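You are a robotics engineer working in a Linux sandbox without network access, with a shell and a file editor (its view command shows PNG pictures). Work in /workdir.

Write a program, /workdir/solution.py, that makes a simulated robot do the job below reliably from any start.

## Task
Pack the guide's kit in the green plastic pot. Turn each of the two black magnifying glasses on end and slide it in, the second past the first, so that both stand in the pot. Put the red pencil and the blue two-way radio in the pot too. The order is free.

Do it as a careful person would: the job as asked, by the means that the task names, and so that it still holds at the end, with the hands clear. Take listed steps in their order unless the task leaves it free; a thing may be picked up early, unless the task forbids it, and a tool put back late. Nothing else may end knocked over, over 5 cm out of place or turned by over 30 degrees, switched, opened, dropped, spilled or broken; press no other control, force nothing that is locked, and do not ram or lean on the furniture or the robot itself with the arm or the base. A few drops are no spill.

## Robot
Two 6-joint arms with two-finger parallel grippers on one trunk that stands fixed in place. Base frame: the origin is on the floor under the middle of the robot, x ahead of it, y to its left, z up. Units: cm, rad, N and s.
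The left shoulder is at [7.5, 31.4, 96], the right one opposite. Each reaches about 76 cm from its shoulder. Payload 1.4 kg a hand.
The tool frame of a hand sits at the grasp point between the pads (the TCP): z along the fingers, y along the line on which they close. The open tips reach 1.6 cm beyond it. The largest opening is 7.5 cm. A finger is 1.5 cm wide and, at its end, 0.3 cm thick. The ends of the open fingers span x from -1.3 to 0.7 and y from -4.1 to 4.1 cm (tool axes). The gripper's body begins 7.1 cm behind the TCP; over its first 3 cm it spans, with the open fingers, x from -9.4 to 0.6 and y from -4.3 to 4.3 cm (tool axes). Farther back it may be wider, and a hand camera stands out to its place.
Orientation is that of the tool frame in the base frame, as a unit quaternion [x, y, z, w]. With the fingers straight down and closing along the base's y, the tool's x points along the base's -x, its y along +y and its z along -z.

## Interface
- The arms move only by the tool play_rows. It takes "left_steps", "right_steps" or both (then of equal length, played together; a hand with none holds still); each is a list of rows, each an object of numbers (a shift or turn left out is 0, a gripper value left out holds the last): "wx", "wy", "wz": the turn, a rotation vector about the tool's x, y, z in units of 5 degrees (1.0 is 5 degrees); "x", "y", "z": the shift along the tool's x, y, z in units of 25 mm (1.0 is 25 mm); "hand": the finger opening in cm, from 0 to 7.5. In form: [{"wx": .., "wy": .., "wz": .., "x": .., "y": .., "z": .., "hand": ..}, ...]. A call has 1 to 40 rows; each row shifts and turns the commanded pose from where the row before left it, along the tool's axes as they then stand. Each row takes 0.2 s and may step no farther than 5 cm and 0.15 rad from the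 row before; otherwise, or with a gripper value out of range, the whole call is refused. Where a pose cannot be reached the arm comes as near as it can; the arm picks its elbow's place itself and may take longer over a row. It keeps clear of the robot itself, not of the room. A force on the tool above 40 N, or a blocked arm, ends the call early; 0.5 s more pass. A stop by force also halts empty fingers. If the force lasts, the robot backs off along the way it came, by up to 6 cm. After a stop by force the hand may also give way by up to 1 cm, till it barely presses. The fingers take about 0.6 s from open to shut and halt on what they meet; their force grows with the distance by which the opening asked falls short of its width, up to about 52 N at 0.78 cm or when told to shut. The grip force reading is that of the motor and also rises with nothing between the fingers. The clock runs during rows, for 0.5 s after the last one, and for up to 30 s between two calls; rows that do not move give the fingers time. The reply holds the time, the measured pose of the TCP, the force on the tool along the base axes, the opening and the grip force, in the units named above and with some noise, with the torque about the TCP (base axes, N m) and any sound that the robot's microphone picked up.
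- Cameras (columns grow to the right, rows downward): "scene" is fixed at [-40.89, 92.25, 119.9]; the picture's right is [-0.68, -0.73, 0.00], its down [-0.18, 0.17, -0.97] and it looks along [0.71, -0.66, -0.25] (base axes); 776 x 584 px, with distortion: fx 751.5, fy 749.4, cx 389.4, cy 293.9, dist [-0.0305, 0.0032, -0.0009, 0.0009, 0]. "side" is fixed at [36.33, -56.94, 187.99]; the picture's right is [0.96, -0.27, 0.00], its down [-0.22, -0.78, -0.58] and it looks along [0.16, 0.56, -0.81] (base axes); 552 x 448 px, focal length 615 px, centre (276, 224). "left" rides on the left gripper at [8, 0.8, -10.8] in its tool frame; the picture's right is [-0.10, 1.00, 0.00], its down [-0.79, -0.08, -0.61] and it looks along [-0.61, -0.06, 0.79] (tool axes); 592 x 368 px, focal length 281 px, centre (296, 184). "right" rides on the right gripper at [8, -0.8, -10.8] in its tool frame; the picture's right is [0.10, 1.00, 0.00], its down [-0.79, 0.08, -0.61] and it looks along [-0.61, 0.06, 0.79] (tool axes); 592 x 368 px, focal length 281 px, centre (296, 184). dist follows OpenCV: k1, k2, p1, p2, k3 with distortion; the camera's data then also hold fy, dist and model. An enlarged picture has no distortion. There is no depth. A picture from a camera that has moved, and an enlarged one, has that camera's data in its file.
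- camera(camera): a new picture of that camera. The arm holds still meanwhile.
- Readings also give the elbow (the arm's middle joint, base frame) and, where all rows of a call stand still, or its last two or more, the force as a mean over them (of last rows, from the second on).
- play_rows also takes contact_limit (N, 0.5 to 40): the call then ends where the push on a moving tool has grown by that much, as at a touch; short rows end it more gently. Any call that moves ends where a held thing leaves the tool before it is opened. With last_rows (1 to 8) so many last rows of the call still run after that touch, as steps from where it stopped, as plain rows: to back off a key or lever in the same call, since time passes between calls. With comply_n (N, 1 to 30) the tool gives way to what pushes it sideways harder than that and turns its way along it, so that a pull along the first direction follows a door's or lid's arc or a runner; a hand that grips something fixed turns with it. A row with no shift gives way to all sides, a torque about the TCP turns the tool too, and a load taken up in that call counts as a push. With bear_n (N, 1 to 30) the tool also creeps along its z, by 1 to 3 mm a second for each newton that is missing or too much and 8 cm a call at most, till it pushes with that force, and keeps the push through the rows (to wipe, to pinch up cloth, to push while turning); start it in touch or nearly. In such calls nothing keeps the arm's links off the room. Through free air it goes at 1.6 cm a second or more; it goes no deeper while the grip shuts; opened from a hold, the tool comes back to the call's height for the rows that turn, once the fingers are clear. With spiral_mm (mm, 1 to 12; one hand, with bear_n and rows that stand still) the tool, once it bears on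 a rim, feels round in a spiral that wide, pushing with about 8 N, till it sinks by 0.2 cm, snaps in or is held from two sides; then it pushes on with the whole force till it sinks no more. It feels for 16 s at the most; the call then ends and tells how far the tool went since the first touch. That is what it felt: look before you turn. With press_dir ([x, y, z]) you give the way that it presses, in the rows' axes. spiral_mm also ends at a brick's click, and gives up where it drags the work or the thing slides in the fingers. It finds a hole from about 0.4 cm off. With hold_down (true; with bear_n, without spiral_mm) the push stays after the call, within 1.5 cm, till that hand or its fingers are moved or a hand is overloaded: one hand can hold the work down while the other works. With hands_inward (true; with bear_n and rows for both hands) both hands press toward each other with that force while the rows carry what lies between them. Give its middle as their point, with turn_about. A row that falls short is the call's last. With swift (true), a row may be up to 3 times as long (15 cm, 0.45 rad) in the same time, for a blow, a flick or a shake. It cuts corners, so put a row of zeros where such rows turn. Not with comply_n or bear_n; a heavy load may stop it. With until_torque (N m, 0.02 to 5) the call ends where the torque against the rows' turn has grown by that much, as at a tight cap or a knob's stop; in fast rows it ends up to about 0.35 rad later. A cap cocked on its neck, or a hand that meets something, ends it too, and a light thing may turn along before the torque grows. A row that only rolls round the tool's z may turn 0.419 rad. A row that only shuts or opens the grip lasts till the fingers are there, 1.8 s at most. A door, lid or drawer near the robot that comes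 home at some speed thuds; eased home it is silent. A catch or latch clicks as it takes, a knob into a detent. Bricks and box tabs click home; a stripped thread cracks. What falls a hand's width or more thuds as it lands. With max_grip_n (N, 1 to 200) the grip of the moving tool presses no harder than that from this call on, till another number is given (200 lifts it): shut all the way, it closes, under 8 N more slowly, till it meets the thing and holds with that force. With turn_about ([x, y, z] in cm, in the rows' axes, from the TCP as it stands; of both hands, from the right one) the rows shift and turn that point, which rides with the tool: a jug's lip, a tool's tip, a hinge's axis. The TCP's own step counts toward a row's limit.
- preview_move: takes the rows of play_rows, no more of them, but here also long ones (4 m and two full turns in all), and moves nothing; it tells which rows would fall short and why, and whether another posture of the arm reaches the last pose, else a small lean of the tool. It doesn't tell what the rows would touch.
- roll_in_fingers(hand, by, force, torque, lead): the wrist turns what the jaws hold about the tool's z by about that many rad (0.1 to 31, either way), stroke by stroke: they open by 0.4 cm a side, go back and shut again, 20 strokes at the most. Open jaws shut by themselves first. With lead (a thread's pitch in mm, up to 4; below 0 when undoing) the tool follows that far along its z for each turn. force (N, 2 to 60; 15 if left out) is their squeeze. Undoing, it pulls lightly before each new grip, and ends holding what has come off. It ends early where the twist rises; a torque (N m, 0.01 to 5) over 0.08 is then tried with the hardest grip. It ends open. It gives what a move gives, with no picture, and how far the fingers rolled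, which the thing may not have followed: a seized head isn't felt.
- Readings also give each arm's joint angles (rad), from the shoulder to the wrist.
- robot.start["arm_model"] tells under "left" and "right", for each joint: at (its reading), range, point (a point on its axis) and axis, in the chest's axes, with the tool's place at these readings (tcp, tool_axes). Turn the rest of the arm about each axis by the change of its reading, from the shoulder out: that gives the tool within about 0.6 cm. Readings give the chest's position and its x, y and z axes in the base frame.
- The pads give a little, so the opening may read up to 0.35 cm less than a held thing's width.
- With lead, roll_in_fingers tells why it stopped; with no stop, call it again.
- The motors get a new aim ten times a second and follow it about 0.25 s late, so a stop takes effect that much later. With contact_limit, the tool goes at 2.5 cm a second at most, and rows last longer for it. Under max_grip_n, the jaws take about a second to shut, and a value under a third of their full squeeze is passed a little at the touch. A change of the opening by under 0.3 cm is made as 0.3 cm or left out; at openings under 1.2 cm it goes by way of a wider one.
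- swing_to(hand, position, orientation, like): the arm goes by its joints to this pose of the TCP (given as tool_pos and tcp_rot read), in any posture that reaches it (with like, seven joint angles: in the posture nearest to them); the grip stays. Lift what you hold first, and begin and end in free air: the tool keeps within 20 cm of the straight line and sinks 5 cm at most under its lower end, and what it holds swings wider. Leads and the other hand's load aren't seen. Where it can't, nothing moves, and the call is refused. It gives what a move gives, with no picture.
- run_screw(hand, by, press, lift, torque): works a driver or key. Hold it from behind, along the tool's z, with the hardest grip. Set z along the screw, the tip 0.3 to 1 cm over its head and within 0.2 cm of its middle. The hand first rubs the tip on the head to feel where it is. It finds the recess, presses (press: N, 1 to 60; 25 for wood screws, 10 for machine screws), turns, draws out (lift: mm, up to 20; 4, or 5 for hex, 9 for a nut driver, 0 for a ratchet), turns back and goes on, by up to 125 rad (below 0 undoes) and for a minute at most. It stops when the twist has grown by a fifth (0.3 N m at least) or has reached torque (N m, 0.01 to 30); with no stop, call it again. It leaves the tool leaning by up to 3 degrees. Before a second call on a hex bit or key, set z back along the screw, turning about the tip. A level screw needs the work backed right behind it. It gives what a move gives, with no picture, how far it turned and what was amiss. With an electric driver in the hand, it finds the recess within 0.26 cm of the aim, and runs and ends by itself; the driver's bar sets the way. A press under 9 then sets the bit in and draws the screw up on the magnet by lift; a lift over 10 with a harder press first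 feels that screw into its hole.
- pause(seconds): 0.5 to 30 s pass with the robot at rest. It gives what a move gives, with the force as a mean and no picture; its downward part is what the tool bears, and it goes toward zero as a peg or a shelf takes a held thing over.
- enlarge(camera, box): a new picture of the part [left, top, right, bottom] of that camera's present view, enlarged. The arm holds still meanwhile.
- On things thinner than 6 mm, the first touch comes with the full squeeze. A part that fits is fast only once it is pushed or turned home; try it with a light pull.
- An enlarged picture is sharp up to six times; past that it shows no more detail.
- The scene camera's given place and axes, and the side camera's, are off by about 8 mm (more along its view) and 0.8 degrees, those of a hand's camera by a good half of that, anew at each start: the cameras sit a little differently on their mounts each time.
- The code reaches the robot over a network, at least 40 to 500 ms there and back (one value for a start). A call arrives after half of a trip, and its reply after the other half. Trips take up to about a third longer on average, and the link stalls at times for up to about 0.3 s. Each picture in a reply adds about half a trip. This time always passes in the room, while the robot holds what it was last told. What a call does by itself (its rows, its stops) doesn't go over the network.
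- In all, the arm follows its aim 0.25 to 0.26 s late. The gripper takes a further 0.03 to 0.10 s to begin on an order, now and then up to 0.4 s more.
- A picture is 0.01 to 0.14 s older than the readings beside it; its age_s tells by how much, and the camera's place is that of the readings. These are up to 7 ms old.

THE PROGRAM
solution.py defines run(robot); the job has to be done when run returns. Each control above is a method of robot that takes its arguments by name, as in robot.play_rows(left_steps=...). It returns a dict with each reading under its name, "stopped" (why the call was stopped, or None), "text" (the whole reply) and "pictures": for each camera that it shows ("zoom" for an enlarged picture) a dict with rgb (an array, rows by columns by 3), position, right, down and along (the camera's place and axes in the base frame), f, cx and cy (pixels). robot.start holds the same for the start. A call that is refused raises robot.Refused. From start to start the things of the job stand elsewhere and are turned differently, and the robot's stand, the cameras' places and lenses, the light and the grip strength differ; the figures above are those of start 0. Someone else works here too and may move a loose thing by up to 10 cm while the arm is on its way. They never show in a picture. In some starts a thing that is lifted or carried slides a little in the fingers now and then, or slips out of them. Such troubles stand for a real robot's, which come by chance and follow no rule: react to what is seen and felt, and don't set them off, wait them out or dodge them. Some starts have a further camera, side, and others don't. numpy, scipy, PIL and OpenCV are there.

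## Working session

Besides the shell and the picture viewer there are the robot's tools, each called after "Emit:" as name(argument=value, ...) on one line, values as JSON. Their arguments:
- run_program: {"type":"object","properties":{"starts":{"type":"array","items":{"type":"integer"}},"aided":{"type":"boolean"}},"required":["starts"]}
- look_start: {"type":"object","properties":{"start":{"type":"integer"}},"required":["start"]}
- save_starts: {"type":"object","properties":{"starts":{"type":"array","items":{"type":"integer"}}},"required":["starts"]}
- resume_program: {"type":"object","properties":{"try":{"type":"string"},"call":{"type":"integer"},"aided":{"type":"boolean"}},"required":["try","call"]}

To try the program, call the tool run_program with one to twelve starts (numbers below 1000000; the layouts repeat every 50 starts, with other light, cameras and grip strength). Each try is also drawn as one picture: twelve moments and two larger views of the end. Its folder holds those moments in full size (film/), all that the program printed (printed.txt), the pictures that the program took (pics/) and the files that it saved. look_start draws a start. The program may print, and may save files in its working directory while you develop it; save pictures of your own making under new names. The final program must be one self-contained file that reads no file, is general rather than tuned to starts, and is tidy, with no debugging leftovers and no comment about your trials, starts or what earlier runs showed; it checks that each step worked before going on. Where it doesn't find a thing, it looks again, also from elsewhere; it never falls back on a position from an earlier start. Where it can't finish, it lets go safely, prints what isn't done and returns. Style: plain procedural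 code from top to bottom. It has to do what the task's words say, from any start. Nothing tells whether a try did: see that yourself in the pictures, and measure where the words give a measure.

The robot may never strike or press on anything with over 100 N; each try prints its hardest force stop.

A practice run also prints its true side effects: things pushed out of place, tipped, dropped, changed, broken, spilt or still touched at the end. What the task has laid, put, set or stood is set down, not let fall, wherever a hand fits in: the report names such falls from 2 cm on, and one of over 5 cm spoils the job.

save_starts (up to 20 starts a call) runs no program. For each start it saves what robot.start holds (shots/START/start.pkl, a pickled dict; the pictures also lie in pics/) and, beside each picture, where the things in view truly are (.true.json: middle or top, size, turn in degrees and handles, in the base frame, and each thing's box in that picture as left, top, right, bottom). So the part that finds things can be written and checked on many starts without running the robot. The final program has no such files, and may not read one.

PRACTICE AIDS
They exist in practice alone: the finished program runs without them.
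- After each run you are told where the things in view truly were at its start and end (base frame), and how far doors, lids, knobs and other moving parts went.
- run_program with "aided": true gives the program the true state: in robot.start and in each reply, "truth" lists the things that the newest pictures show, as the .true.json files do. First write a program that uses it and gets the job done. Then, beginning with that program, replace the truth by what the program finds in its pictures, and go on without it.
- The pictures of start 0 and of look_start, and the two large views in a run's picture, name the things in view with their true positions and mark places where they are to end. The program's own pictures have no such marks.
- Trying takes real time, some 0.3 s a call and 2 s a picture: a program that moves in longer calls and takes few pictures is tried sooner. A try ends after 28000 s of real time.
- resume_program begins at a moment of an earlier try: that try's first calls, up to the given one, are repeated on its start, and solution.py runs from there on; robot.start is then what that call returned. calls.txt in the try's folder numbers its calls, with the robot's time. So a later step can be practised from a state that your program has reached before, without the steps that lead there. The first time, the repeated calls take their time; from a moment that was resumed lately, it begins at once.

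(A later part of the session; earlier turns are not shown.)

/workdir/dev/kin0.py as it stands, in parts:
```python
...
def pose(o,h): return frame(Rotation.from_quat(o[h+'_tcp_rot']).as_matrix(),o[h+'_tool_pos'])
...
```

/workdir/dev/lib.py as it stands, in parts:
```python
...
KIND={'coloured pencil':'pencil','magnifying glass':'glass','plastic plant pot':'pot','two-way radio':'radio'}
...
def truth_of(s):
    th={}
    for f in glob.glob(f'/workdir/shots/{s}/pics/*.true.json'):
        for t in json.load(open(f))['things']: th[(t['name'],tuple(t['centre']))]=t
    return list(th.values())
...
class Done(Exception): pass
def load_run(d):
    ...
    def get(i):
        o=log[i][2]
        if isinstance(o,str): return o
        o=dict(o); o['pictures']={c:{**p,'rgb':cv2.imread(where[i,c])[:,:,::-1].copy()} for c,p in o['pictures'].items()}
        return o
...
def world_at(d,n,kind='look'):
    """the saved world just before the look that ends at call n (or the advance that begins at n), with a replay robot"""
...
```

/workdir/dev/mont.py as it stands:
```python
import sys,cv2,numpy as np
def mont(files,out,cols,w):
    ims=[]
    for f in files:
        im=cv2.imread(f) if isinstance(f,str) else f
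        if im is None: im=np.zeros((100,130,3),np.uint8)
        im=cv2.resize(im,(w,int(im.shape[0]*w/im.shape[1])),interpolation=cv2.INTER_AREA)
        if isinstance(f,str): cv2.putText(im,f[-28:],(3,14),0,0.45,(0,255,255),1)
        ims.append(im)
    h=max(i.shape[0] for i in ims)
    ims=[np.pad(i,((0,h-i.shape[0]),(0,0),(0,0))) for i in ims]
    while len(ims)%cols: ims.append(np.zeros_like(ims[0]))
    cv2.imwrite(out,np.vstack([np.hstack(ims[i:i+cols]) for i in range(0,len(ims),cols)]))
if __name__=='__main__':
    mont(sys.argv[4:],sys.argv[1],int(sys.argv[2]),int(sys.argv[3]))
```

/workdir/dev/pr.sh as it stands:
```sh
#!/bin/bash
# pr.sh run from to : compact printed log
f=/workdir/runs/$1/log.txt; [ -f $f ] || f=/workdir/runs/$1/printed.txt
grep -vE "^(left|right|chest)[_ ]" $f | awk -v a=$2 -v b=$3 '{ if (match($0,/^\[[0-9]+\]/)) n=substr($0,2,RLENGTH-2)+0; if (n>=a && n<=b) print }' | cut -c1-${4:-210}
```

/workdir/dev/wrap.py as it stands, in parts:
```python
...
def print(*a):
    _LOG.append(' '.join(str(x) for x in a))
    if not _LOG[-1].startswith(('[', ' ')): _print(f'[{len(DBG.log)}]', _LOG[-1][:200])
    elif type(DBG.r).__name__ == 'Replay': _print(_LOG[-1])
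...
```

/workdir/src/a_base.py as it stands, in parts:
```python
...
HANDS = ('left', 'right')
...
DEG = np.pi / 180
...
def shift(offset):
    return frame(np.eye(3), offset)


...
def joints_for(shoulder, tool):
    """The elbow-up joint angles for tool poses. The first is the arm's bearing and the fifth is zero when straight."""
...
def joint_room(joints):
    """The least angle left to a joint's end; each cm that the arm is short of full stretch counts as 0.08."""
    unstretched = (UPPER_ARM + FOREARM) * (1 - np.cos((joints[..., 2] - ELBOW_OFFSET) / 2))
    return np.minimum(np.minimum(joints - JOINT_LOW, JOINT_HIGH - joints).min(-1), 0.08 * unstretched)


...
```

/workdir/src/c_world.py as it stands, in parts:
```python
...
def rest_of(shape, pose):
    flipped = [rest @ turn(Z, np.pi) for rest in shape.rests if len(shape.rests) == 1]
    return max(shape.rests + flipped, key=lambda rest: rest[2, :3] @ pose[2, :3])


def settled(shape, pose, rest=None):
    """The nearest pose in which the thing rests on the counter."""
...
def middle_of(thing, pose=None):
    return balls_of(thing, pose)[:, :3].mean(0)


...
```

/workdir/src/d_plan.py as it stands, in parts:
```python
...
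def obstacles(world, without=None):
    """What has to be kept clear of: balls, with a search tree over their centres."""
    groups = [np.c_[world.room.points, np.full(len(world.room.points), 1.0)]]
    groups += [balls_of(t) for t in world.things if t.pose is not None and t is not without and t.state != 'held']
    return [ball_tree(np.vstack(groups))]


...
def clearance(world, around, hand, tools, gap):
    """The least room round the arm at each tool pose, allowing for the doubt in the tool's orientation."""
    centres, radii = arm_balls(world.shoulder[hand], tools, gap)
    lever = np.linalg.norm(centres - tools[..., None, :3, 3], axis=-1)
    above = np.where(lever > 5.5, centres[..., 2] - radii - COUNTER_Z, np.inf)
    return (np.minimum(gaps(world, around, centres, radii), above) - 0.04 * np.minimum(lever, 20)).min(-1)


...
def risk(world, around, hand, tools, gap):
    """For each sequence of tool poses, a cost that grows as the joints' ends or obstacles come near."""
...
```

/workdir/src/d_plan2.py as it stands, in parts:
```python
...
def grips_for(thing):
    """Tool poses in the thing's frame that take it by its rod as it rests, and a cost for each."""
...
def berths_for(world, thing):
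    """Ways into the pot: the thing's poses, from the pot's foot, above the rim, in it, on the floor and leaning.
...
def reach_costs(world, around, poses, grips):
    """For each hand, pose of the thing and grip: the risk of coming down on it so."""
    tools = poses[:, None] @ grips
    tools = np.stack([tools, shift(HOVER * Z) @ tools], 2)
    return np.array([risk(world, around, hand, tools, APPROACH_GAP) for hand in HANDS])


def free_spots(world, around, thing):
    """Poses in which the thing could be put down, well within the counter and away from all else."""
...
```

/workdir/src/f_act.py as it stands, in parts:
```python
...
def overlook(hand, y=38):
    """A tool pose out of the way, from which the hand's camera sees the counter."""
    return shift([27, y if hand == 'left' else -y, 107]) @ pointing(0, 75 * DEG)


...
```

```bash
cd /workdir && ls runs; bash dev/pr.sh 011_start16 0 1000 170 | grep -v "^  " | head -120
```

```text
004_start3
005_start30
005_start4
005_start8
005_start9
006_start3
007_start0
007_start1
007_start10
007_start14
007_start15
007_start19
007_start21
007_start24
007_start27
007_start31
007_start37
007_start4
008_start25
009_start25
010_start0
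010_start14
010_start25
010_start27
011_start0
011_start12
011_start14
011_start16
011_start27
011_start31
011_start39
011_start8
[13] look pot/c:sc8si6le9ri9le9le9ri9([68.3,-12.5],0.0) gla/c:sc9si9le9ri9le9ri9le9ri9 gla/c:sc9si9le9ri8le9ri9le9ri9 pen/c:sc9si9ri9ri9le9ri9 rad/c:sc9si7ri9le8ri8le8ri9
[13] PLAN second glass counter right insert lane -44 cost 4.0 dip -12 s 14.7
[19] look pot/c:sc9si8le9([68.3,-12.5],0.0) gla/c:sc9le9ri9 gla/c:sc9si9le9 pen/c:sc9si9 rad/c:sc9si8le9 err [-1  0  1] [ 1 -1  2]
[27] look pot/c:sc9si8le9([68.3,-12.5],0.0) gla/c:le9ri8 gla/c:sc9si9le9 pen/c:sc9si9 rad/c:sc8si8le9 err [-1  0  1] [1 0 2]
[36] PLAN second glass held right insert lane -44 cost 1.3 dip -12 s 14.7
[42] look pot/c:sc9si8le9([68.3,-12.5],0.0) gla/c:sc9 gla/h:sc8si9le9(0.1 -0.2 0.1) pen/c:sc9le9 rad/c:sc9si8le9 err [0 2 0] [ 2  1 10]
[50] look pot/c:sc9si8le9([68.3,-12.5],0.0) gla/c:sc9 gla/h:sc9si9le9(0.1 -0.1 0.0) pen/c:sc9le9 rad/c:sc9si8le8 err [0 2 0] [ 2  0 10]
[55] look pot/c:sc9si8le9([68.3,-12.5],0.0) gla/c:sc9 gla/h:sc8si9le7ri9(0.0 -0.1 0.1) pen/c:sc9 rad/c:sc8si8 err [ 1  2 -1] [2 4 5]
[62] look pot/c:sc9si7le9([68.5,-12.4],-1.0) gla/h:sc8si8(0.1 -0.0 0.1) pen/c:sc9 rad/c:sc8si8 err [ 2  1 -2] [2 4 2]
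[68] look pot/c:sc9si8le9([68.5,-12.4],-1.0) gla/c:sc9 gla/p:sc9si8le4(0.0 -0.0 0.0) pen/c:sc9 rad/c:sc8si8 err [ 1  2 -1] [2 4 2]
[68] PLAN first glass counter right transfer [54. 12.] cost 6.1 dip 42 s 15.9
[75] look pot/c:sc8si8le9ri6([68.5,-12.4],-1.0) gla/c:sc9si9le9ri9 gla/p:sc9si8le7(0.0 -0.1 0.1) pen/c:sc9si9 rad/c:sc9si8 err [-2  0  0] [ 1 -1  0]
[81] look pot/c:sc8si8le9([68.5,-12.4],-1.0) gla/c:sc9si9le9ri9 gla/p:sc9si8le9(0.1 0.0 0.1) pen/c:sc9si9 rad/c:sc9si8 err [-2  0  0] [ 1 -1  0]
[88] PLAN first glass held right transfer [54. 12.] cost 5.4 dip 42 s 15.9
Setback: stopped in row 7 (right hand): the held thing left the tool; the commanded pose is now the measured one
[94] look pot/c:sc9si8([68.5,-12.4],-1.0) gla/c:sc9si9le9ri9 gla/p:sc9si9(0.1 0.1 0.0) pen/c:sc9si9 rad/c:sc9si8 err [-2  0  1] [1 0 1]
[94] PLAN first glass counter right transfer [54.  6.] cost 5.8 dip 24 s 15.5
[99] look pot/c:sc8si8([68.5,-12.4],-1.0) gla/c:sc9si9le9ri9 gla/p:sc9si7(0.2 0.2 -0.0) pen/c:sc9si9 rad/c:sc9si8 err [-2  0  1] [ 1 -1  0]
[106] PLAN first glass held right transfer [54.  6.] cost 5.1 dip 24 s 15.5
[111] look pot/c:sc8si7le9([68.5,-12.4],-1.0) gla/h:si8le9ri9(-0.1 0.2 0.0) gla/p:sc9si8le8(0.0 -0.1 0.1) pen/c:sc9si9 rad/c:sc9si8 err [-2  1  0] [ 1 -4  0]
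[121] look pot/c:sc9si7le9([68.5,-12.4],-1.0) gla/c:sc7si9le9ri9 gla/p:sc9si8le8(0.0 -0.1 0.1) pen/c:sc9si9 rad/c:sc9si8 err [-1  1  0] [2 0 0]
[121] PLAN first glass counter right insert lane -44 cost 1.7 dip -0 s 15.0
[126] look pot/c:sc8si7le9ri9([68.5,-12.4],-1.0) gla/c:sc8si9le9ri9 gla/p:sc9si7le9ri9(-0.1 0.0 0.1) pen/c:sc9si9 rad/c:sc8si8 err [-1  1  0] [2 0 0]
[132] look pot/c:sc8si7le9ri8([68.5,-12.4],-1.0) gla/c:sc9si9le9ri9 gla/p:sc9si8le8(0.1 0.0 0.1) pen/c:sc9si9 rad/c:sc8si8 err [-1  1  0] [ 1 -1  0]
[140] PLAN first glass held right insert lane -44 cost 0.7 dip -0 s 15.0
[146] look pot/c:sc8si7le9([68.5,-12.4],-1.0) gla/h:sc8si8le8(0.1 -0.1 0.0) gla/p:sc9si8le8(0.0 -0.1 0.0) pen/c:sc9le9 rad/c:sc9si8le8 err [0 2 0] [0 0 3]
[152] look pot/c:sc9si7le9([68.5,-12.4],-1.0) gla/h:sc8si9le9(0.1 -0.2 0.1) gla/p:sc9si8le7(0.0 -0.0 0.0) pen/c:sc9le9 rad/c:sc9si8le9 err [0 2 0] [0 0 3]
[157] look pot/c:sc8si7le8([68.5,-12.4],-1.0) gla/h:sc8si9le7(0.1 -0.0 0.2) gla/p:sc9si7le9(0.1 -0.0 0.1) pen/c:sc9le9 rad/c:sc8si8le9 err [0 2 0] [0 0 3]
[164] look pot/c:sc9si7le9ri7([68.6,-12.5],-2.0) gla/h:sc7si5(0.1 -0.0 -0.0) gla/p:sc9si8(0.2 0.0 0.0) pen/c:sc9le9 rad/c:sc8si8le9 err [0 1 1] [ 0 -2 17]
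[170] look pot/c:sc9si7le8([68.6,-12.5],-2.0) gla/p:sc6si7le4(0.0 -0.1 0.2) gla/p:si8le8(0.0 -0.0 -0.1) pen/c:sc9le9 rad/c:sc8si8le7 err [0 2 1] [ 0 -2 17]
[170] PLAN radio counter right insert lane -44 cost 1.2 dip 20 s 15.3
[177] look pot/c:sc8si6le8ri6([68.6,-12.5],-2.0) gla/p:sc6(0.2 0.3 -0.0) gla/p:le5(0.1 -0.1 -0.2) pen/c:sc9si9 rad/c:sc9si8le8ri8 err [-1  0  0] [ 0 -1  1]
[183] look pot/c:sc8si8le8ri7([68.6,-12.5],-2.0) gla/p:sc7(0.3 0.6 -0.2) gla/p:le5(0.1 -0.2 -0.2) pen/c:sc9si9 rad/c:sc9si9le8ri9 err [-2  0  0] [ 0 -1  1]
[188] PLAN radio held right insert lane -44 cost 0.5 dip 20 s 15.3
Setback: stopped in row 1 (right hand): the held thing left the tool; the commanded pose is now the measured one
[194] look pot/c:sc8si9le8ri8([68.6,-12.5],-2.0) gla/p:sc6le4ri9(0.0 0.1 -0.1) gla/p:le7ri9(-0.1 0.1 -0.1) pen/c:sc9si9 rad/c:sc9si9le7 err [-2  1  1] [ 0 -1  0]
[194] PLAN radio counter right transfer [50. -8.] cost 9.3 dip -42 s 15.0
[199] look pot/c:si9le8([68.6,-12.5],-2.0) gla/p:le6(-0.4 0.0 -0.3) gla/p:le7(-0.1 0.2 -0.2) pen/c:sc9si9 rad/c:sc9si9le6ri9 err [-2  1  1] [-2 -2 -1]
[206] look pot/c:le8([68.6,-12.5],-2.0) gla/p:le6(-0.7 0.2 -0.2) gla/p:le7(-0.5 0.5 0.1) pen/c:sc9si9 rad/c:sc9si9le6ri9 err [-2  1  0] [-3 -1 -1]
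[217] PLAN radio held right transfer [50. -8.] cost 4.7 dip -42 s 15.0
[222] look pot/c:sc8si4le8ri8([68.6,-12.5],-2.0) gla/p:sc6si7le4(0.1 0.0 -0.1) gla/p:si8le5(-0.0 -0.1 -0.1) pen/c:sc9si9ri9 rad/h:sc5si6le9ri8(0.1 -0.1 0.1) err [-2  1  0
[232] look pot/c:sc8si9le8ri6([68.6,-12.5],-2.0) gla/p:sc5le5ri9(0.0 0.2 -0.1) gla/p:sc9le8ri9(0.1 0.1 0.0) pen/c:sc9si9ri9 rad/c:sc8si8le8ri9 err [-1  1 -1] [0 0 0]
[232] PLAN radio counter right insert lane -44 cost 1.6 dip -6 s 15.2
[237] look pot/c:sc8si9le8ri8([68.6,-12.5],-2.0) gla/p:sc6ri7(0.1 0.0 -0.2) gla/p:le8ri8(-0.2 0.2 -0.1) pen/c:sc9si9ri9 rad/c:sc7si8le8ri9 err [-2  1 -1] [ 1  0 -1]
[243] look pot/c:sc8si9le8ri9([68.6,-12.5],-2.0) gla/p:sc6le5(-0.0 -0.5 0.1) gla/p:le8(0.0 -0.8 -0.0) pen/c:sc9si9ri9 rad/c:sc7si8le8ri9 err [-1  1 -1] [ 0  0 -1]
[250] PLAN radio held right insert lane -44 cost 0.6 dip -6 s 15.2
[256] look pot/c:sc8si8le9([68.6,-12.5],-2.0) gla/p:sc6le5(-0.2 0.1 -0.4) gla/p:si9(-0.0 0.7 -0.4) pen/c:sc9le9 rad/h:ri6(-0.9 1.3 -0.3) err [1 1 0] [ 2  1 -1]
Setback: right hand out of reach, approached as far as the arm can: row 1 (row 1: the arm is stretched; short by 0.7 cm and 0.052 rad)
[263] look pot/c:sc8si9le8([68.6,-12.5],-2.0) gla/p:sc7si5le5(0.1 -0.1 0.0) gla/p:si6le7(-0.0 0.2 0.1) pen/c:sc9si9le9 rad/h:sc8si9le8ri9(-0.1 -0.1 0.1) err [0 2 1] [-3 -
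[263] PLAN radio held right transfer [54. -1.] cost 4.8 dip 33 s 15.3
[268] look pot/c:sc9le8([68.6,-12.5],-2.0) gla/p:sc7le5(0.2 0.1 -0.2) gla/p:le8(-0.2 0.4 0.3) pen/c:sc9si9le9ri9 rad/h:le8ri7(0.0 -0.7 -0.1) err [0 2 1] [ 0 -3  1]
[281] look pot/c:sc7si5le8ri6([68.6,-12.5],-2.0) gla/p:sc7si6le5(0.2 0.1 -0.1) gla/p:si8le8(0.2 0.2 0.2) pen/c:sc9si9le9 rad/c:sc9si8le8ri8 err [-1  2  1] [2 0 2]
[281] PLAN radio counter right insert lane -44 cost 1.4 dip -0 s 15.2
[287] look pot/c:sc8si7le8([68.6,-12.5],-2.0) gla/p:sc7si6le6(0.1 -0.1 0.0) gla/p:si8le9(-0.3 0.2 0.2) pen/c:sc9si9ri9 rad/c:sc6si9le7ri9 err [-2  1  0] [1 0 0]
[293] look pot/c:sc7le8([68.6,-12.5],-2.0) gla/p:sc7le5(-0.1 -0.2 -0.2) gla/p:si9le9(-0.4 0.3 0.2) pen/c:sc9si9ri9 rad/c:sc8si8le8ri9 err [-1 -1  0] [ 0 -1  0]
[299] PLAN radio held right insert lane -44 cost 0.7 dip -0 s 15.2
[305] look pot/c:sc9si9le8([70.5,-13.0],5.0) gla/p:sc7si6le5(0.1 -0.0 0.1) gla/p:si8le7(-0.1 0.0 0.1) pen/c:sc9le9 rad/h:ri5(-1.3 1.6 -1.3) err [1 2 0] [ 1  1 -1]
Setback: right hand out of reach, approached as far as the arm can: row 1 (row 1: the arm is stretched; short by 0.3 cm and 0.035 rad)
[311] look pot/c:sc8si9le9([70.5,-13.0],5.0) gla/p:sc7si5le5(-0.1 -0.2 0.2) gla/p:si7(0.7 0.5 -0.2) pen/c:sc9si9le9 rad/h:sc5si7ri7(-0.1 -0.4 0.5) err [1 2 0] [-7 -8  5]
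[311] PLAN radio held right transfer [ 63. -26.] cost 5.2 dip 34 s 15.0
[317] look pot/c:sc7si6le9ri5([70.5,-13.0],5.0) gla/p:sc6si7le6(0.1 0.0 0.0) gla/p:si8le7(-0.2 0.1 0.1) pen/c:sc9si9ri9 rad/h:sc8si8ri9(0.0 0.1 0.2) err [1 3 1] [3 0 0]
[330] look pot/c:sc8si9le9ri9([70.5,-13.0],5.0) gla/p:sc6si7le6(0.1 0.0 -0.0) gla/p:si8le7(-0.2 0.1 0.1) pen/c:sc9si9ri9 rad/c:sc8si8le9ri8 err [1 2 1] [ 1 -1  0]
[330] PLAN radio counter right insert lane -34 cost 1.8 dip -0 s 15.2
[336] look pot/c:sc8si9le7([70.5,-13.0],5.0) gla/p:sc7si7le5(0.1 0.1 0.1) gla/p:si8le8(-0.0 0.1 0.2) pen/c:sc9si9ri9 rad/c:sc9si8le7ri9 err [-2  1  0] [ 2 -1  0]
[342] look pot/c:sc8si9le8([70.5,-13.0],5.0) gla/p:sc7si7(0.3 0.2 0.1) gla/p:si7(0.3 0.5 -0.2) pen/c:sc9si9ri9 rad/c:sc9si8le6ri9 err [-2  1  0] [ 2 -1  0]
[353] PLAN radio held right insert lane -34 cost 1.1 dip -0 s 15.2
[359] look pot/c:sc8si8le8([70.5,-13.0],5.0) gla/p:sc7si6le6(-0.1 -0.1 -0.0) gla/p:si8le7(-0.0 0.1 0.2) pen/c:sc9le9 rad/h:sc9si6le7ri7(-0.1 -0.2 0.1) err [1 2 0] [-4 -8 
Setback: right hand out of reach, approached as far as the arm can: row 1 (row 1: the arm is stretched; short by 0.3 cm and 0.07 rad)
[365] look pot/c:sc8si9le8([70.5,-13.0],5.0) gla/p:sc7si5le5(-0.1 -0.2 0.0) gla/p:si7le8(-0.1 0.1 0.1) pen/c:sc9si9le9 rad/h:sc6si7le8ri9(-0.2 -0.5 -0.0) err [0 2 1] [-2 
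[365] PLAN radio held right transfer [54. -1.] cost 4.9 dip 22 s 15.5
Setback: stopped in row 26 (right hand): the held thing left the tool; the commanded pose is now the measured one
[371] look pot/c:sc8si8le8ri7([70.5,-13.0],5.0) gla/p:sc6le4ri5(-0.0 -0.0 -0.0) gla/p:le7ri7(-0.1 0.1 0.0) pen/c:sc9si9le9ri9 err [1 2 1] [1 0 1]
[371] PLAN pencil counter right insert lane -44 cost 1.5 dip 6 s 11.6
[377] look pot/c:sc8le8([70.5,-13.0],5.0) gla/p:sc7le6(0.1 -0.1 -0.1) gla/p:le8(-0.4 0.3 0.0) pen/c:si9ri9 rad/c:le8 err [-2  0  0] [1 1 0]
[385] PLAN pencil held right insert lane -44 cost 0.9 dip 6 s 11.6
[391] look pot/c:sc8si9le9([70.5,-13.0],5.0) gla/p:sc7si5le5(0.1 0.0 0.1) gla/p:si9le8(-0.3 0.2 0.2) pen/h:sc9le9ri9(-0.1 0.0 -0.5) rad/c:sc7si9 err [1 2 1] [-2  0  0]
[398] look pot/c:sc8si9le8([70.5,-13.0],5.0) gla/p:sc7si5le5(0.0 -0.0 0.1) gla/p:si8le8(-0.2 0.1 0.2) pen/h:sc9le9ri9(-0.1 -0.1 -0.6) rad/c:sc7si9 err [ 2  3 -1] [-1  0  
[403] look pot/c:sc8si9le8([70.5,-13.0],5.0) gla/p:sc7(-0.0 0.2 -0.2) gla/p:le6(0.2 -0.3 -0.1) pen/h:sc9le9ri9(-0.0 -0.0 -0.4) rad/c:sc7si9 err [2 4 0] [-1  1  0]
[411] look pot/c:sc8si9le9([70.5,-13.0],5.0) gla/p:sc7(0.5 0.4 -0.2) gla/p:(0.8 0.1 -0.3) pen/h:le8(-0.2 -0.1 -1.1) err [2 4 0] [-3  1  0]
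[417] look pot/c:sc8si9le8([70.5,-13.0],5.0) gla/p:sc7le7(0.0 -0.0 -0.0) gla/p:le8(0.2 0.2 -0.6) pen/p:sc8le7(-0.1 -0.2 -0.4) rad/c:si9 err [2 5 1] [-3  1  0]
```

```bash
cd /workdir && bash dev/pr.sh 011_start39 0 1000 170 | grep -v "^  " | tail -30; ls runs/011_start39 runs/011_start39/film; cat dev/calls.py dev/show.py dev/t5.py
```

```text
[92] PLAN second glass held left insert lane -27 cost 0.5 dip 6 s 15.1
[98] look pot/c:sc9si8ri8([59.1,3.2],-67.0) gla/p:sc9si9ri7(0.0 0.0 0.0) gla/h:sc9si7ri9(0.2 -0.1 0.1) pen/c:sc9si8 rad/c:sc9si9ri9 err [ 1 -2  0] [ 2  4 -4]
[104] look pot/c:sc9si8ri8([59.1,3.2],-67.0) gla/p:sc9si9ri7(0.0 0.1 0.0) gla/h:sc8si9ri9(0.1 -0.2 0.1) pen/c:sc9si9 rad/c:sc9si9ri9 err [ 1 -2  0] [ 2  4 -3]
[109] look pot/c:sc8si8ri8([59.1,3.2],-67.0) gla/p:sc9si8ri7(0.0 0.0 0.1) gla/h:sc9si6ri8(0.1 -0.1 0.2) pen/c:sc9 rad/c:sc9si9ri9 err [ 1 -2  0] [ 2  4 -3]
[115] look pot/c:sc8si8ri9([59.1,3.2],-67.0) gla/p:sc9si9ri4(0.0 0.0 0.1) gla/h:sc9si7ri7(0.1 -0.0 0.2) pen/c:sc9 rad/c:sc9si9 err [ 0 -2  0] [ 2  4 -1]
[122] look pot/c:sc8si9le9ri9([59.5,3.0],-67.0) gla/p:sc8si9ri7(0.1 0.0 0.3) gla/h:sc9ri7(0.0 -0.1 0.3) pen/c:sc9 rad/c:sc9si9le8ri9 err [-1 -3 -2] [ 2  4 -3]
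[128] look pot/c:sc9si8ri8([59.6,3.0],-67.0) gla/p:sc6si6ri4(0.2 0.2 0.1) gla/p:sc9si8ri6(0.2 0.2 0.1) pen/c:sc9 rad/c:sc9si8le9ri9 err [ 0 -3 -2] [ 2  4 -3]
[128] PLAN radio counter NONE
Setback: the radio cannot be reached
[132] look pot/c:sc9si9ri8([59.6,3.0],-67.0) gla/p:sc5si4(0.0 0.1 0.1) gla/p:sc9si6ri7(0.3 0.1 0.1) pen/c:sc9 rad/c:sc8si9le9ri9 err [ 0 -3 -2] [ 2  4 -4]
[132] PLAN radio counter NONE
Setback: the radio cannot be reached
[136] look pot/c:sc9si9ri8([59.6,3.0],-67.0) gla/p:sc6(0.0 0.5 -0.2) gla/p:sc9si6ri7(0.2 0.1 0.2) pen/c:sc9 rad/c:sc8si9le9ri9 err [ 0 -3 -2] [ 2  4 -4]
[136] PLAN radio counter NONE
Setback: the radio cannot be reached
[140] look pot/c:sc9si8ri8([59.6,3.0],-67.0) gla/p:sc5si5ri5(-0.0 0.3 0.1) gla/p:sc9si6ri7(0.1 0.1 0.3) pen/c:sc9 rad/c:sc8si9le9ri9 err [ 0 -3 -3] [ 1  4 -4]
[140] PLAN radio counter NONE
Setback: the radio cannot be reached
[144] look pot/c:sc9si9ri8([59.6,3.0],-67.0) gla/p:sc5si5ri5(-0.1 0.5 -0.2) gla/p:sc9si7ri6(0.1 0.2 0.3) pen/c:sc9 rad/c:sc8si9le9ri9 err [ 0 -2 -3] [ 1  4 -4]
[144] PLAN radio counter NONE
Setback: the radio cannot be reached
[148] look pot/c:sc9si8ri8([59.6,3.0],-67.0) gla/p:si6(-0.2 0.5 -0.4) gla/p:sc9si6ri7(0.2 0.2 0.2) pen/c:sc9 rad/c:sc8si9le9ri9 err [ 0 -3 -3] [ 1  4 -4]
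[148] PLAN pencil counter right insert lane -27 cost 1.4 dip 18 s 11.9
[156] look pot/c:sc8si8le8([59.6,3.0],-67.0) gla/p:sc6si5le7(-0.1 0.2 0.1) gla/p:sc9si6le8(0.1 0.3 0.1) pen/c:si9le9ri9 rad/c:sc6si9le7ri5 err [ 1 -3 -1] [ 5 -1 -4]
[168] PLAN pencil held right insert lane -27 cost 0.8 dip 18 s 11.9
[174] look pot/c:sc8si8le7([59.6,3.0],-67.0) gla/p:sc6si7le6(0.1 0.1 0.1) gla/p:sc9si7le7(0.2 0.2 -0.0) pen/h:sc9si8le9ri9(0.0 0.1 -0.7) rad/c:sc9si9le8 err [-1 -3 -1] [0
[182] look pot/c:sc8si8le7([59.6,3.0],-67.0) gla/p:sc6si6le7(0.1 0.1 0.1) gla/p:sc9si7le8(0.2 0.1 0.0) pen/h:sc9si8le9ri9(0.1 0.0 -0.7) rad/c:sc9si9le8 err [-1 -3 -1] [1 
[187] look pot/c:sc9si8le7([59.6,3.0],-67.0) gla/p:sc6si7le7(0.1 0.2 0.1) gla/p:sc9si7le8(0.2 0.1 0.1) pen/h:sc9si9le9ri9(0.1 0.1 -0.8) rad/c:sc9si9le7 err [-1 -3 -1] [1 
[197] look pot/c:sc9si8le8([59.6,2.9],-67.0) gla/p:sc6si8le5(0.1 -0.0 0.1) gla/p:si8le8(0.3 -0.1 0.0) pen/h:sc8si9le9(0.2 -0.2 -0.9) rad/c:sc9si9 err [ 0 -1 -1] [-1  4  1
[203] look pot/c:sc8si9le8([59.5,2.9],-67.0) gla/p:sc4si7le6(0.0 0.1 0.1) gla/p:sc9si9le8(0.1 0.1 0.1) pen/p:sc4le5ri9(0.1 -0.4 0.0) rad/c:sc9si8le9 err [-1 -2 -1] [-1  3
runs/011_start39:
calls.pkl
calls.txt
film
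film.png
log.txt
looks.pkl
pics
printed.txt
solution.py
states.pkl

runs/011_start39/film:
00_0s.png
01_18s.png
02_32s.png
03_45s.png
04_67s.png
05_87s.png
06_113s.png
07_137s.png
08_161s.png
09_190s.png
10_227s.png
11_264s.png
exec(open('/workdir/dev/lib.py').read())
log,get=load_run(sys.argv[1]); a,b=int(sys.argv[2]),int(sys.argv[3]); full=len(sys.argv)>4
for i in range(a,min(b+1,len(log))):
    n,k,o=log[i][:3]
    if isinstance(o,str): print(i,n,'REFUSED',o); continue
    if n!='play_rows': continue
    h='left' if 'left_steps' in k else 'right'; r=k[h+'_steps']
    extra=[l for l in o['text'].split('\n') if not l.startswith(('clock','left_','right_','chest','left joints','right joints','stopped'))]
    print(i,h[0],len(r),{x:k[x] for x in k if 'steps' not in x and x!='press_dir'},'t%.1f'%o['clock'],np.array(o[h+'_tool_pos']),'F',np.array(o[h+'_ft_force']),'w',o[h+'_grip_width'],np.delete(o[h+'_joint angles'],2) if full else '',o['stopped'] or '',*extra)
exec(open('/workdir/dev/lib.py').read())
d='/workdir/runs/'+sys.argv[1]; log,get=load_run(d); looks=pickle.load(open(d+'/looks.pkl','rb')); ims=[]
H=int(sys.argv[2])
for n in map(int,sys.argv[3:]):
    L=min(looks,key=lambda l:abs(l[0]-n)); end,vs,things=L[:3]; row=[]
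    for j,(name,cam,f,c) in enumerate(vs):
        p=list(get(end-len(vs)+j)['pictures'].values())[0]
        v=make_view(p,name,body_at(cam,FINE),np.eye(4))
        im=v.rgb[:,:,::-1].copy(); im=(255*(im/255.)**0.75).astype(np.uint8)
        for i,(kind,state,pose) in enumerate(things):
            if pose is None: continue
            for q in project(v,place(pose,outline(v,SHAPES[kind].parts,pose)[0]))[0]: cv2.circle(im,tuple(np.round(q).astype(int)),0 if name in HANDS else 1,[(255,255,255),(0,255,255),(255,0,255),(0,255,0),(255,255,0)][i],-1)
        if name in HANDS and things[0][2] is not None:
            q=project(v,things[0][2][:3,3]+12*Z)[0]; x=int(np.clip(q[0]-150,0,im.shape[1]-300)); im=im[:,x:x+300]
        im=cv2.resize(im,(im.shape[1]*H//im.shape[0],H),interpolation=cv2.INTER_AREA); cv2.putText(im,f'{end} {name}',(3,14),0,0.5,(0,255,255),1); row.append(im)
    ims.append(np.hstack(row))
W=max(i.shape[1] for i in ims); cv2.imwrite('/workdir/dev/m1.png',np.vstack([np.pad(i,((0,0),(0,W-i.shape[1]),(0,0))) for i in ims]))
exec(open('/workdir/dev/lib.py').read())
def true_world(s):
    st=pickle.load(open(f'shots/{s}/start.pkl','rb')); w=new_world(SimpleNamespace(start=st)); tr=truth_of(s)
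    for h in HANDS: calibrate_mount(w,h,[st['pictures'][h]])
    views=[view_from(w,n,p) for n,p in st['pictures'].items()]
    locate(w,views,w.things); map_room(w,[v for v in views if v.name in HANDS])
    return w
def describe(p):
    if not np.isfinite(p.cost): return 'NONE'
    g=p.grip; dip=np.degrees(np.arcsin(-g[2,2])); 
    return f"{p.hand[0]}{'T' if p.berth is None else 'D'}{p.cost:.1f}/d{dip:.0f}"
for s in map(int,sys.argv[1:]):
    w=true_world(s); o=''; t0=time.time()
    if any(t.pose is None for t in w.things): print(s,'missing'); continue
    gl=[t for t in w.things if t.kind=='glass']; pl=[plan_fetch(w,t) for t in gl]
    order=[gl[i] for i in np.argsort([p.cost for p in pl])]+[w.things[4],w.things[3]]
    for t in order:
        for k in range(4):
            p=plan_fetch(w,t); o+=' '+describe(p)
            if not np.isfinite(p.cost): break
            if p.berth is None: t.pose=p.spot; continue
            if w.lane is None: w.lane=p.lane
            t.pose=shift(w.pot.pose[:3,3])@p.berth[-1]; t.state='packed'
            if t.kind=='glass': t.pose=shift(t.pose[:3,3])@turn(np.cross(Z,[np.cos(w.lane),np.sin(w.lane),0]),.2)@shift(-t.pose[:3,3])@t.pose
            break
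        o+=' |'
    print(s,w.pot.pose[:2,3].round(),w.room.wall,o,f'{time.time()-t0:.0f}s',flush=True)
```

```bash
cd /workdir && python3 dev/show.py 011_start16 330 256 305 359 && python3 dev/calls.py runs/011_start16 240 312 f | cut -c1-260
```

```text
243 r 3 {} t264.0 [ 59.97 -19.99  74.41] F [ 0.2 -0.2  1.3] w 3.18 [0.12 1.17 0.98 0.73 1.59 1.17] 
244 r 1 {} t264.7 [ 59.42 -19.99  72.93] F [ 4.8 -0.1  0.2] w 3.18 [0.12 1.2  0.98 0.73 1.58 1.17] 
245 r 9 {'bear_n': 3} t267.1 [ 59.49 -20.01  71.84] F [-8.2  0.2  5.1] w 3.2 [0.12 1.22 0.98 0.7  1.58 1.17] 
246 r 1 {} t268.1 [ 59.5  -20.01  71.68] F [-7.1 -0.7  5.4] w 1.79 [0.12 1.23 0.96 0.71 1.59 1.17] 
247 r 4 {'bear_n': 3} t269.4 [ 59.5  -20.    71.65] F [-8.1 -1.4  5.4] w 1.81 [0.12 1.23 0.96 0.72 1.58 1.17] 
248 r 1 {} t270.4 [ 59.51 -19.98  71.59] F [-4.1 -1.4  5. ] w 1.02 [0.12 1.23 0.96 0.71 1.58 1.17] 
249 r 4 {} t272.0 [ 58.76 -20.29  73.38] F [-9.7 -0.9 -1.3] w 1.01 [0.11 1.24 0.87 0.87 1.59 1.17] 
250 l 16 {} t276.0 [50.02 10.63 99.22] F [-6.5  2.1 -2.4] w 7.5 [ 0.3   0.54  1.16  1.01  1.03 -0.87] 
251 r 28 {} t282.4 [ 68.67 -10.17  99.39] F [-7.7 -5.  -0.5] w 1.02 [ 0.54  1.05  1.03 -0.58  2.67 -0.15] 
256 r 2 {} t285.4 [ 68.21 -10.05 100.32] F [ 6.9  3.  -2. ] w 1.02 [ 0.54  1.06  0.78 -0.01  2.71  0.19] 
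257 r 2 {} t286.4 [ 67.59  -9.66 102.  ] F [-1.5 -0.8 -0.8] w 1.02 [0.54 1.2  0.29 0.57 2.67 0.46] 
258 r 1 {} t287.2 [ 67.48  -9.67 100.67] F [ 0.9  0.  -2.1] w 1.02 [0.53 1.21 0.31 0.59 2.66 0.48]  right hand out of reach, approached as far as the arm can: row 1 (row 1: the arm is stretched; short by 0.7 cm and 0.052 rad)
263 r 35 {} t297.1 [ 56.07 -15.97  78.02] F [-7.7  0.6  3.2] w 1.02 [0.01 1.09 1.24 0.66 0.91 1.6 ] 
268 r 5 {} t300.5 [ 56.2  -16.08  74.84] F [-10.2   0.7  11.4] w 1.02 [-0.05  1.32  1.12  0.59  0.58  1.6 ] 
269 r 1 {} t301.5 [ 56.12 -16.1   74.93] F [-6.9 -1.6 14.1] w 1.02 [-0.05  1.31  1.16  0.54  0.57  1.61] 
270 r 1 {} t302.2 [ 56.11 -16.07  74.91] F [-4.1 -4.1 15.8] w 1.02 [-0.05  1.31  1.16  0.53  0.57  1.61] 
271 r 1 {} t303.0 [ 56.1  -16.02  74.87] F [-8.5 -4.8 20.6] w 1.02 [-0.05  1.31  1.16  0.53  0.57  1.62] 
272 r 1 {} t303.8 [ 56.05 -15.98  74.83] F [-3.4 -7.5 22.3] w 1.02 [-0.05  1.31  1.17  0.53  0.57  1.62] 
273 r 10 {'bear_n': 3} t306.3 [ 55.71 -15.82  74.86] F [ 3.7 -6.1  9.9] w 1.02 [-0.04  1.28  1.23  0.47  0.59  1.6 ] 
274 r 2 {} t307.3 [ 56.02 -15.76  75.04] F [ 4.1 -5.4  9.7] w 2.19 [-0.04  1.27  1.23  0.44  0.59  1.59] 
275 r 1 {} t308.3 [ 56.11 -15.64  75.16] F [ 3.8 -5.5 10.1] w 3.15 [-0.04  1.27  1.22  0.44  0.59  1.57] 
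276 r 5 {} t309.8 [ 52.43 -14.4   77.48] F [ 0.5 -0.8  0.4] w 3.18 [-0.01  1.07  1.58  0.19  0.59  1.65] 
281 l 16 {} t315.8 [ 27.06  38.2  107.22] F [-3.   0.  -4.2] w 7.5 [-0.36 -0.18  1.6   1.48  1.48 -0.38] 
282 r 8 {} t317.9 [ 55.57 -16.    76.26] F [-8.1 -2.6  1.3] w 3.18 [0.21 0.96 1.31 0.71 1.62 1.84] 
287 r 1 {} t320.6 [ 56.21 -16.27  76.09] F [-6.6 -0.5 -0.3] w 3.18 [0.2  1.04 1.15 0.84 1.61 1.83] 
288 r 1 {} t321.5 [ 56.31 -16.9   75.97] F [-6.7 -1.5  0.6] w 3.18 [0.18 1.05 1.13 0.87 1.61 1.82] 
293 r 3 {} t324.8 [ 56.28 -17.06  72.75] F [-6.5 -0.7  2.3] w 3.18 [0.18 1.13 1.12 0.81 1.6  1.81] 
294 r 9 {'bear_n': 3} t327.1 [ 56.39 -17.08  71.56] F [-7.8 -1.   5.8] w 3.18 [0.18 1.15 1.11 0.79 1.6  1.81] 
295 r 1 {} t328.1 [ 56.24 -17.09  71.49] F [-5.3  0.4  5.2] w 1.79 [0.18 1.16 1.1  0.8  1.6  1.81] 
296 r 4 {'bear_n': 3} t329.5 [ 56.25 -17.09  71.48] F [ 0.8 -0.5  5.4] w 1.81 [0.18 1.16 1.1  0.8  1.6  1.81] 
297 r 1 {} t330.5 [ 56.13 -17.08  71.45] F [-1.2  0.3  5.3] w 0.99 [0.18 1.16 1.1  0.81 1.59 1.8 ] 
298 r 4 {} t331.8 [ 55.35 -17.37  73.39] F [10.2  2.4 -5.3] w 0.99 [0.17 1.08 1.19 0.79 1.59 1.81] 
299 l 16 {} t335.8 [ 50.51   9.46 100.02] F [ 0.7 -0.3  1.6] w 7.5 [ 0.33  0.59  1.03  1.09  1.05 -0.87] 
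300 r 31 {} t342.8 [ 67.09 -11.15 100.49] F [-12.1  -8.5  -1.2] w 0.94 [ 0.55  1.01  1.01 -0.45  2.8  -0.01] 
305 r 2 {} t345.6 [ 68.16 -10.38 100.24] F [-3.1 -1.6 -1.9] w 0.93 [0.55 1.26 0.37 0.28 2.86 0.34] 
306 r 2 {} t346.4 [ 68.14 -10.4  100.91] F [-4.4 -2.5 -0.9] w 0.93 [0.55 1.26 0.33 0.34 2.85 0.39]  right hand out of reach, approached as far as the arm can: row 1 (row 1: the arm is stretched; short by 0.3 cm and 0.035 rad)
311 r 40 {} t357.4 [ 53.37 -12.82  76.01] F [-7.5 -6.4  2.4] w 0.93 [ 0.64  1.13  1.29  0.56  2.29 -1.35] 
312 r 1 {} t358.1 [ 54.03 -12.57  76.19] F [-5.5 -3.3 -0.1] w 0.93 [ 0.63  1.16  1.19  0.67  2.27 -1.41] 
```

View /workdir/dev/m1.png

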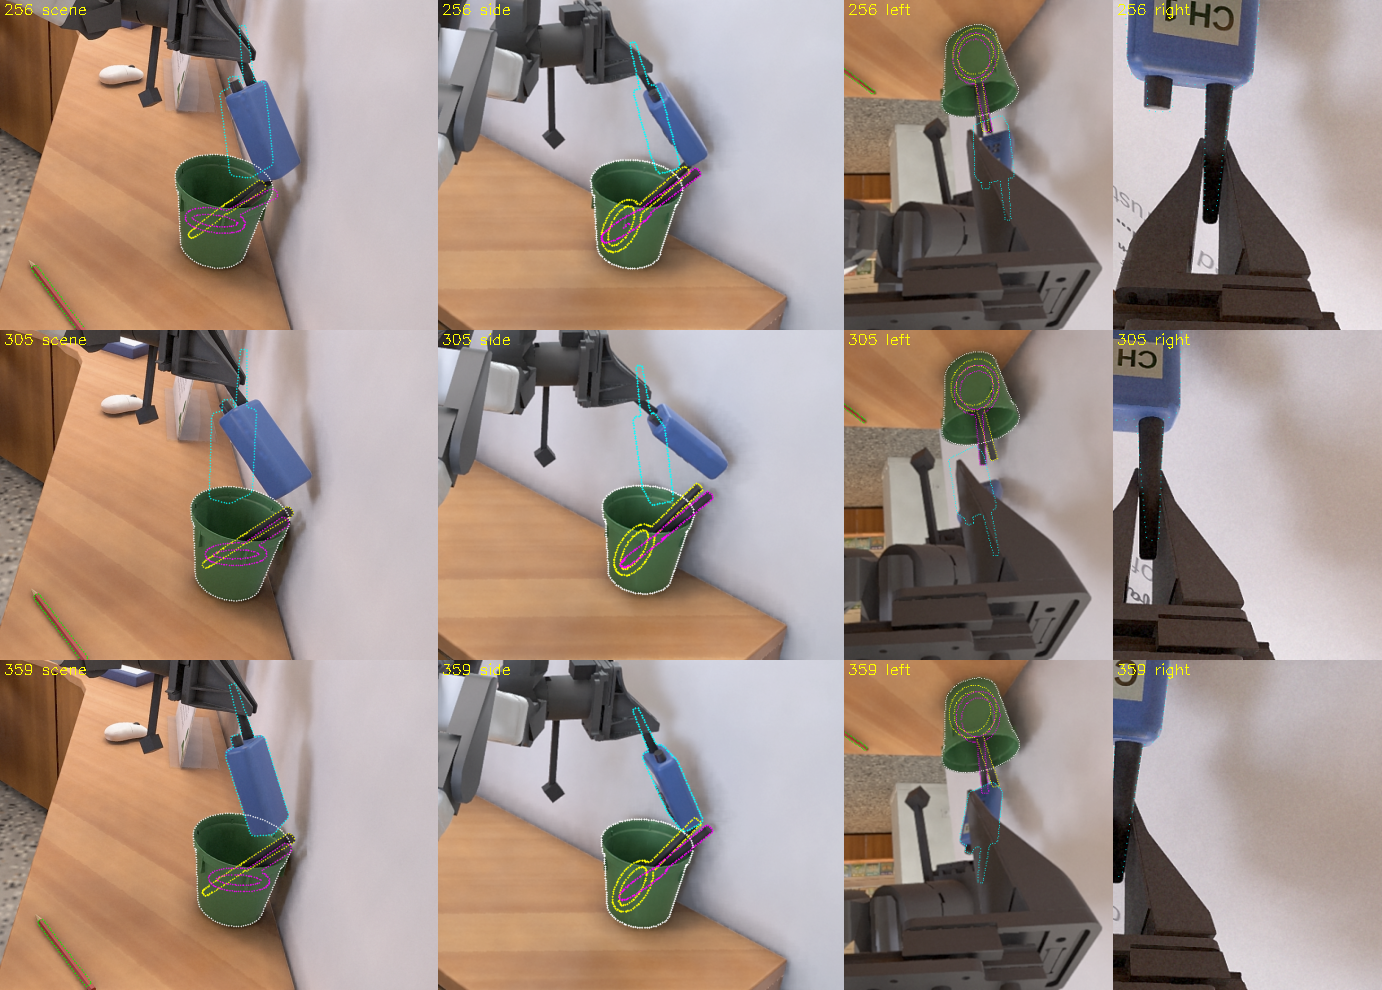

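```bash
cd /workdir && cat > dev/t6.py <<'E'
exec(open('/workdir/dev/lib.py').read())
w,tag=world_at('runs/011_start39',128,'advance'); print(tag,w.room.wall,w.room.front,w.lane/DEG,w.shoulder)
for t in w.things: print(t.name,t.state,middle_of(t),t.pose[:3,2],t.pose[:3,0])
t=w.things[4]; t.rest=rest_of(t.shape,t.pose); g,c=grips_for(t); around=obstacles(w,t)
first=reach_costs(w,around,settled(t.shape,t.pose)[None],g)[:,0]
print('first',np.isfinite(first).sum(1),first.min(1))
tools=settled(t.shape,t.pose)@g
for h in HANDS:
    jr=joint_room(joints_for(w.shoulder[h],tools)); cl=clearance(w,around,h,tools,3.2); print(h,(jr>.08).sum(),(cl>0.05).sum(),cl[jr>.08].max(initial=-9))
berths,bc,lanes=berths_for(w,t)
tools=(shift(w.pot.pose[:3,3])@berths[None,:,[0,2,3]]@g[:,None,None])
for h in HANDS:
    r=risk(w,around,h,tools.reshape(-1,3,4,4),2.2); print('entry',h,np.isfinite(r).sum(),r.min())
print(len(free_spots(w,around,t)[0]))
for h in HANDS:
  for y in (38,6):
    print(h,y,joints_for(w.shoulder[h],overlook(h,y)),joint_room(joints_for(w.shoulder[h],overlook(h,y))))
E
python3 dev/t6.py; cat > dev/slips.py <<'E'
exec(open('/workdir/dev/lib.py').read())
for d in sorted(glob.glob('runs/*/calls.pkl')):
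    log=pickle.load(open(d,'rb'))
    for i,(n,k,o) in enumerate(log):
        if not isinstance(o,str) and o.get('stopped'):
            h='left' if 'left hand' in o['stopped'] else 'right'
            print(d[5:-10],i,'t%.0f'%o['clock'],o['stopped'][:70],np.array(o[h+'_tool_pos']),len(k.get('left_steps',k.get('right_steps',[]))))
E
python3 dev/slips.py; tail -30 runs/011_start14/printed.txt | cut -c1-300
```

```text
('advance', 'radio') 71.5 37.0 -26.676691490200128 {'left': array([ 5.99, 29.98, 95.99]), 'right': array([  5.99, -30.02,  95.99])}
pot counter [59.86  2.84 75.95] [0. 0. 1.] [ 1.    0.02 -0.  ]
first glass packed [62.25  1.83 77.26] [ 0.48 -0.19  0.85] [0.36 0.93 0.  ]
second glass packed [60.21  2.06 76.67] [ 0.43 -0.45  0.78] [0.51 0.84 0.21]
pencil counter [ 55.21 -15.32  70.4 ] [ 0. -1.  0.] [ 1.  0. -0.]
radio counter [ 68.24 -19.71  76.81] [-0. -0.  1.] [ 0.88 -0.48 -0.  ]
first [0 0] [inf inf]
left 0 0 -9.0
right 71 0 -0.22978718034439152
entry left 461 0.5357142857142858
entry right 367 0.5357142857142858
400
left 38 [ 0.37 -0.19  1.61  1.47 -0.09  0.36] 0.06709344174228837
left 6 [-0.86  0.2   1.22  1.55  0.2  -0.84] -0.010884879317666796
right 38 [-0.37 -0.19  1.61  1.47  0.09 -0.35] 0.0671401450808431
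right 6 [ 0.86  0.2   1.22  1.55 -0.2   0.84] -0.011348703957194228
010_start25 28 t60 stopped in row 11 (right hand): the held thing left the tool; the comm [45.34 -3.49 81.36] 32
010_start27 125 t152 stopped in row 1 (left hand): the held thing left the tool; the comman [45.84 10.94 73.19] 16
011_start16 88 t104 stopped in row 7 (right hand): the held thing left the tool; the comma [44.44  8.62 79.87] 17
011_start16 188 t212 stopped in row 1 (right hand): the held thing left the tool; the comma [ 57.6 -24.8  87.1] 16
011_start16 365 t420 stopped in row 26 (right hand): the held thing left the tool; the comm [ 56.89 -15.1   88.45] 34
real 1100 cpu 61
```

```bash
cd /workdir && python3 - <<'E'
exec(open('/workdir/dev/lib.py').read())
d='runs/011_start39'; log,get=load_run(d)
ims=[]
for i in range(0,14):
    o=get(i)
    for c,p in o['pictures'].items():
        if i>0: print(i,c); ims.append(p['rgb'][:,:,::-1])
mont
H=300
ims=[cv2.resize(im,(im.shape[1]*H//im.shape[0],H)) for im in ims]
rows=[np.hstack(ims[:3]),np.hstack(ims[3:])]; W=max(r.shape[1] for r in rows)
cv2.imwrite('dev/m1.png',np.vstack([np.pad(r,((0,0),(0,W-r.shape[1]),(0,0))) for r in rows]))
for d in sorted(glob.glob('runs/011*')):
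    try: st,room=pickle.load(open(d+'/states.pkl','rb')); print(d,room.wall)
    except Exception as e: print(d,e)
for s in range(50):
    tr=truth_of(s); print(s,[(KIND[t['name']][:3],round(t['centre'][0])) for t in tr if t['name'] in KIND and t['centre'][0]>62],[ (t['name'],t['centre'][0],t['size']) for t in tr if t['name'] not in KIND and t['centre'][0]>58][:2]) if s in (39,16,12,15,17,30,44,47) else None
E
```

```text
2 left
4 right
6 left
9 right
11 scene
12 side
runs/011_start0 76.5
runs/011_start12 'NoneType' object has no attribute 'wall'
runs/011_start14 71.5
runs/011_start16 76.5
runs/011_start27 66.5
runs/011_start31 70.5
runs/011_start39 71.5
runs/011_start8 71.5
12 [('pot', 63), ('rad', 66)] [('award certificate stand', 61.0, [30.0, 11.0, 44.1])]
15 [] [('award certificate stand', 61.0, [30.0, 11.0, 44.1])]
16 [('pot', 68)] [('award certificate stand', 66.0, [30.0, 11.0, 44.1])]
17 [('pot', 67)] [('award certificate stand', 61.2, [30.0, 11.0, 44.1])]
30 [('rad', 68)] []
39 [('rad', 68)] [('award certificate stand', 61.0, [30.0, 11.0, 44.1])]
44 [('pot', 63), ('rad', 68)] []
47 [('pot', 64), ('rad', 68)] []
```

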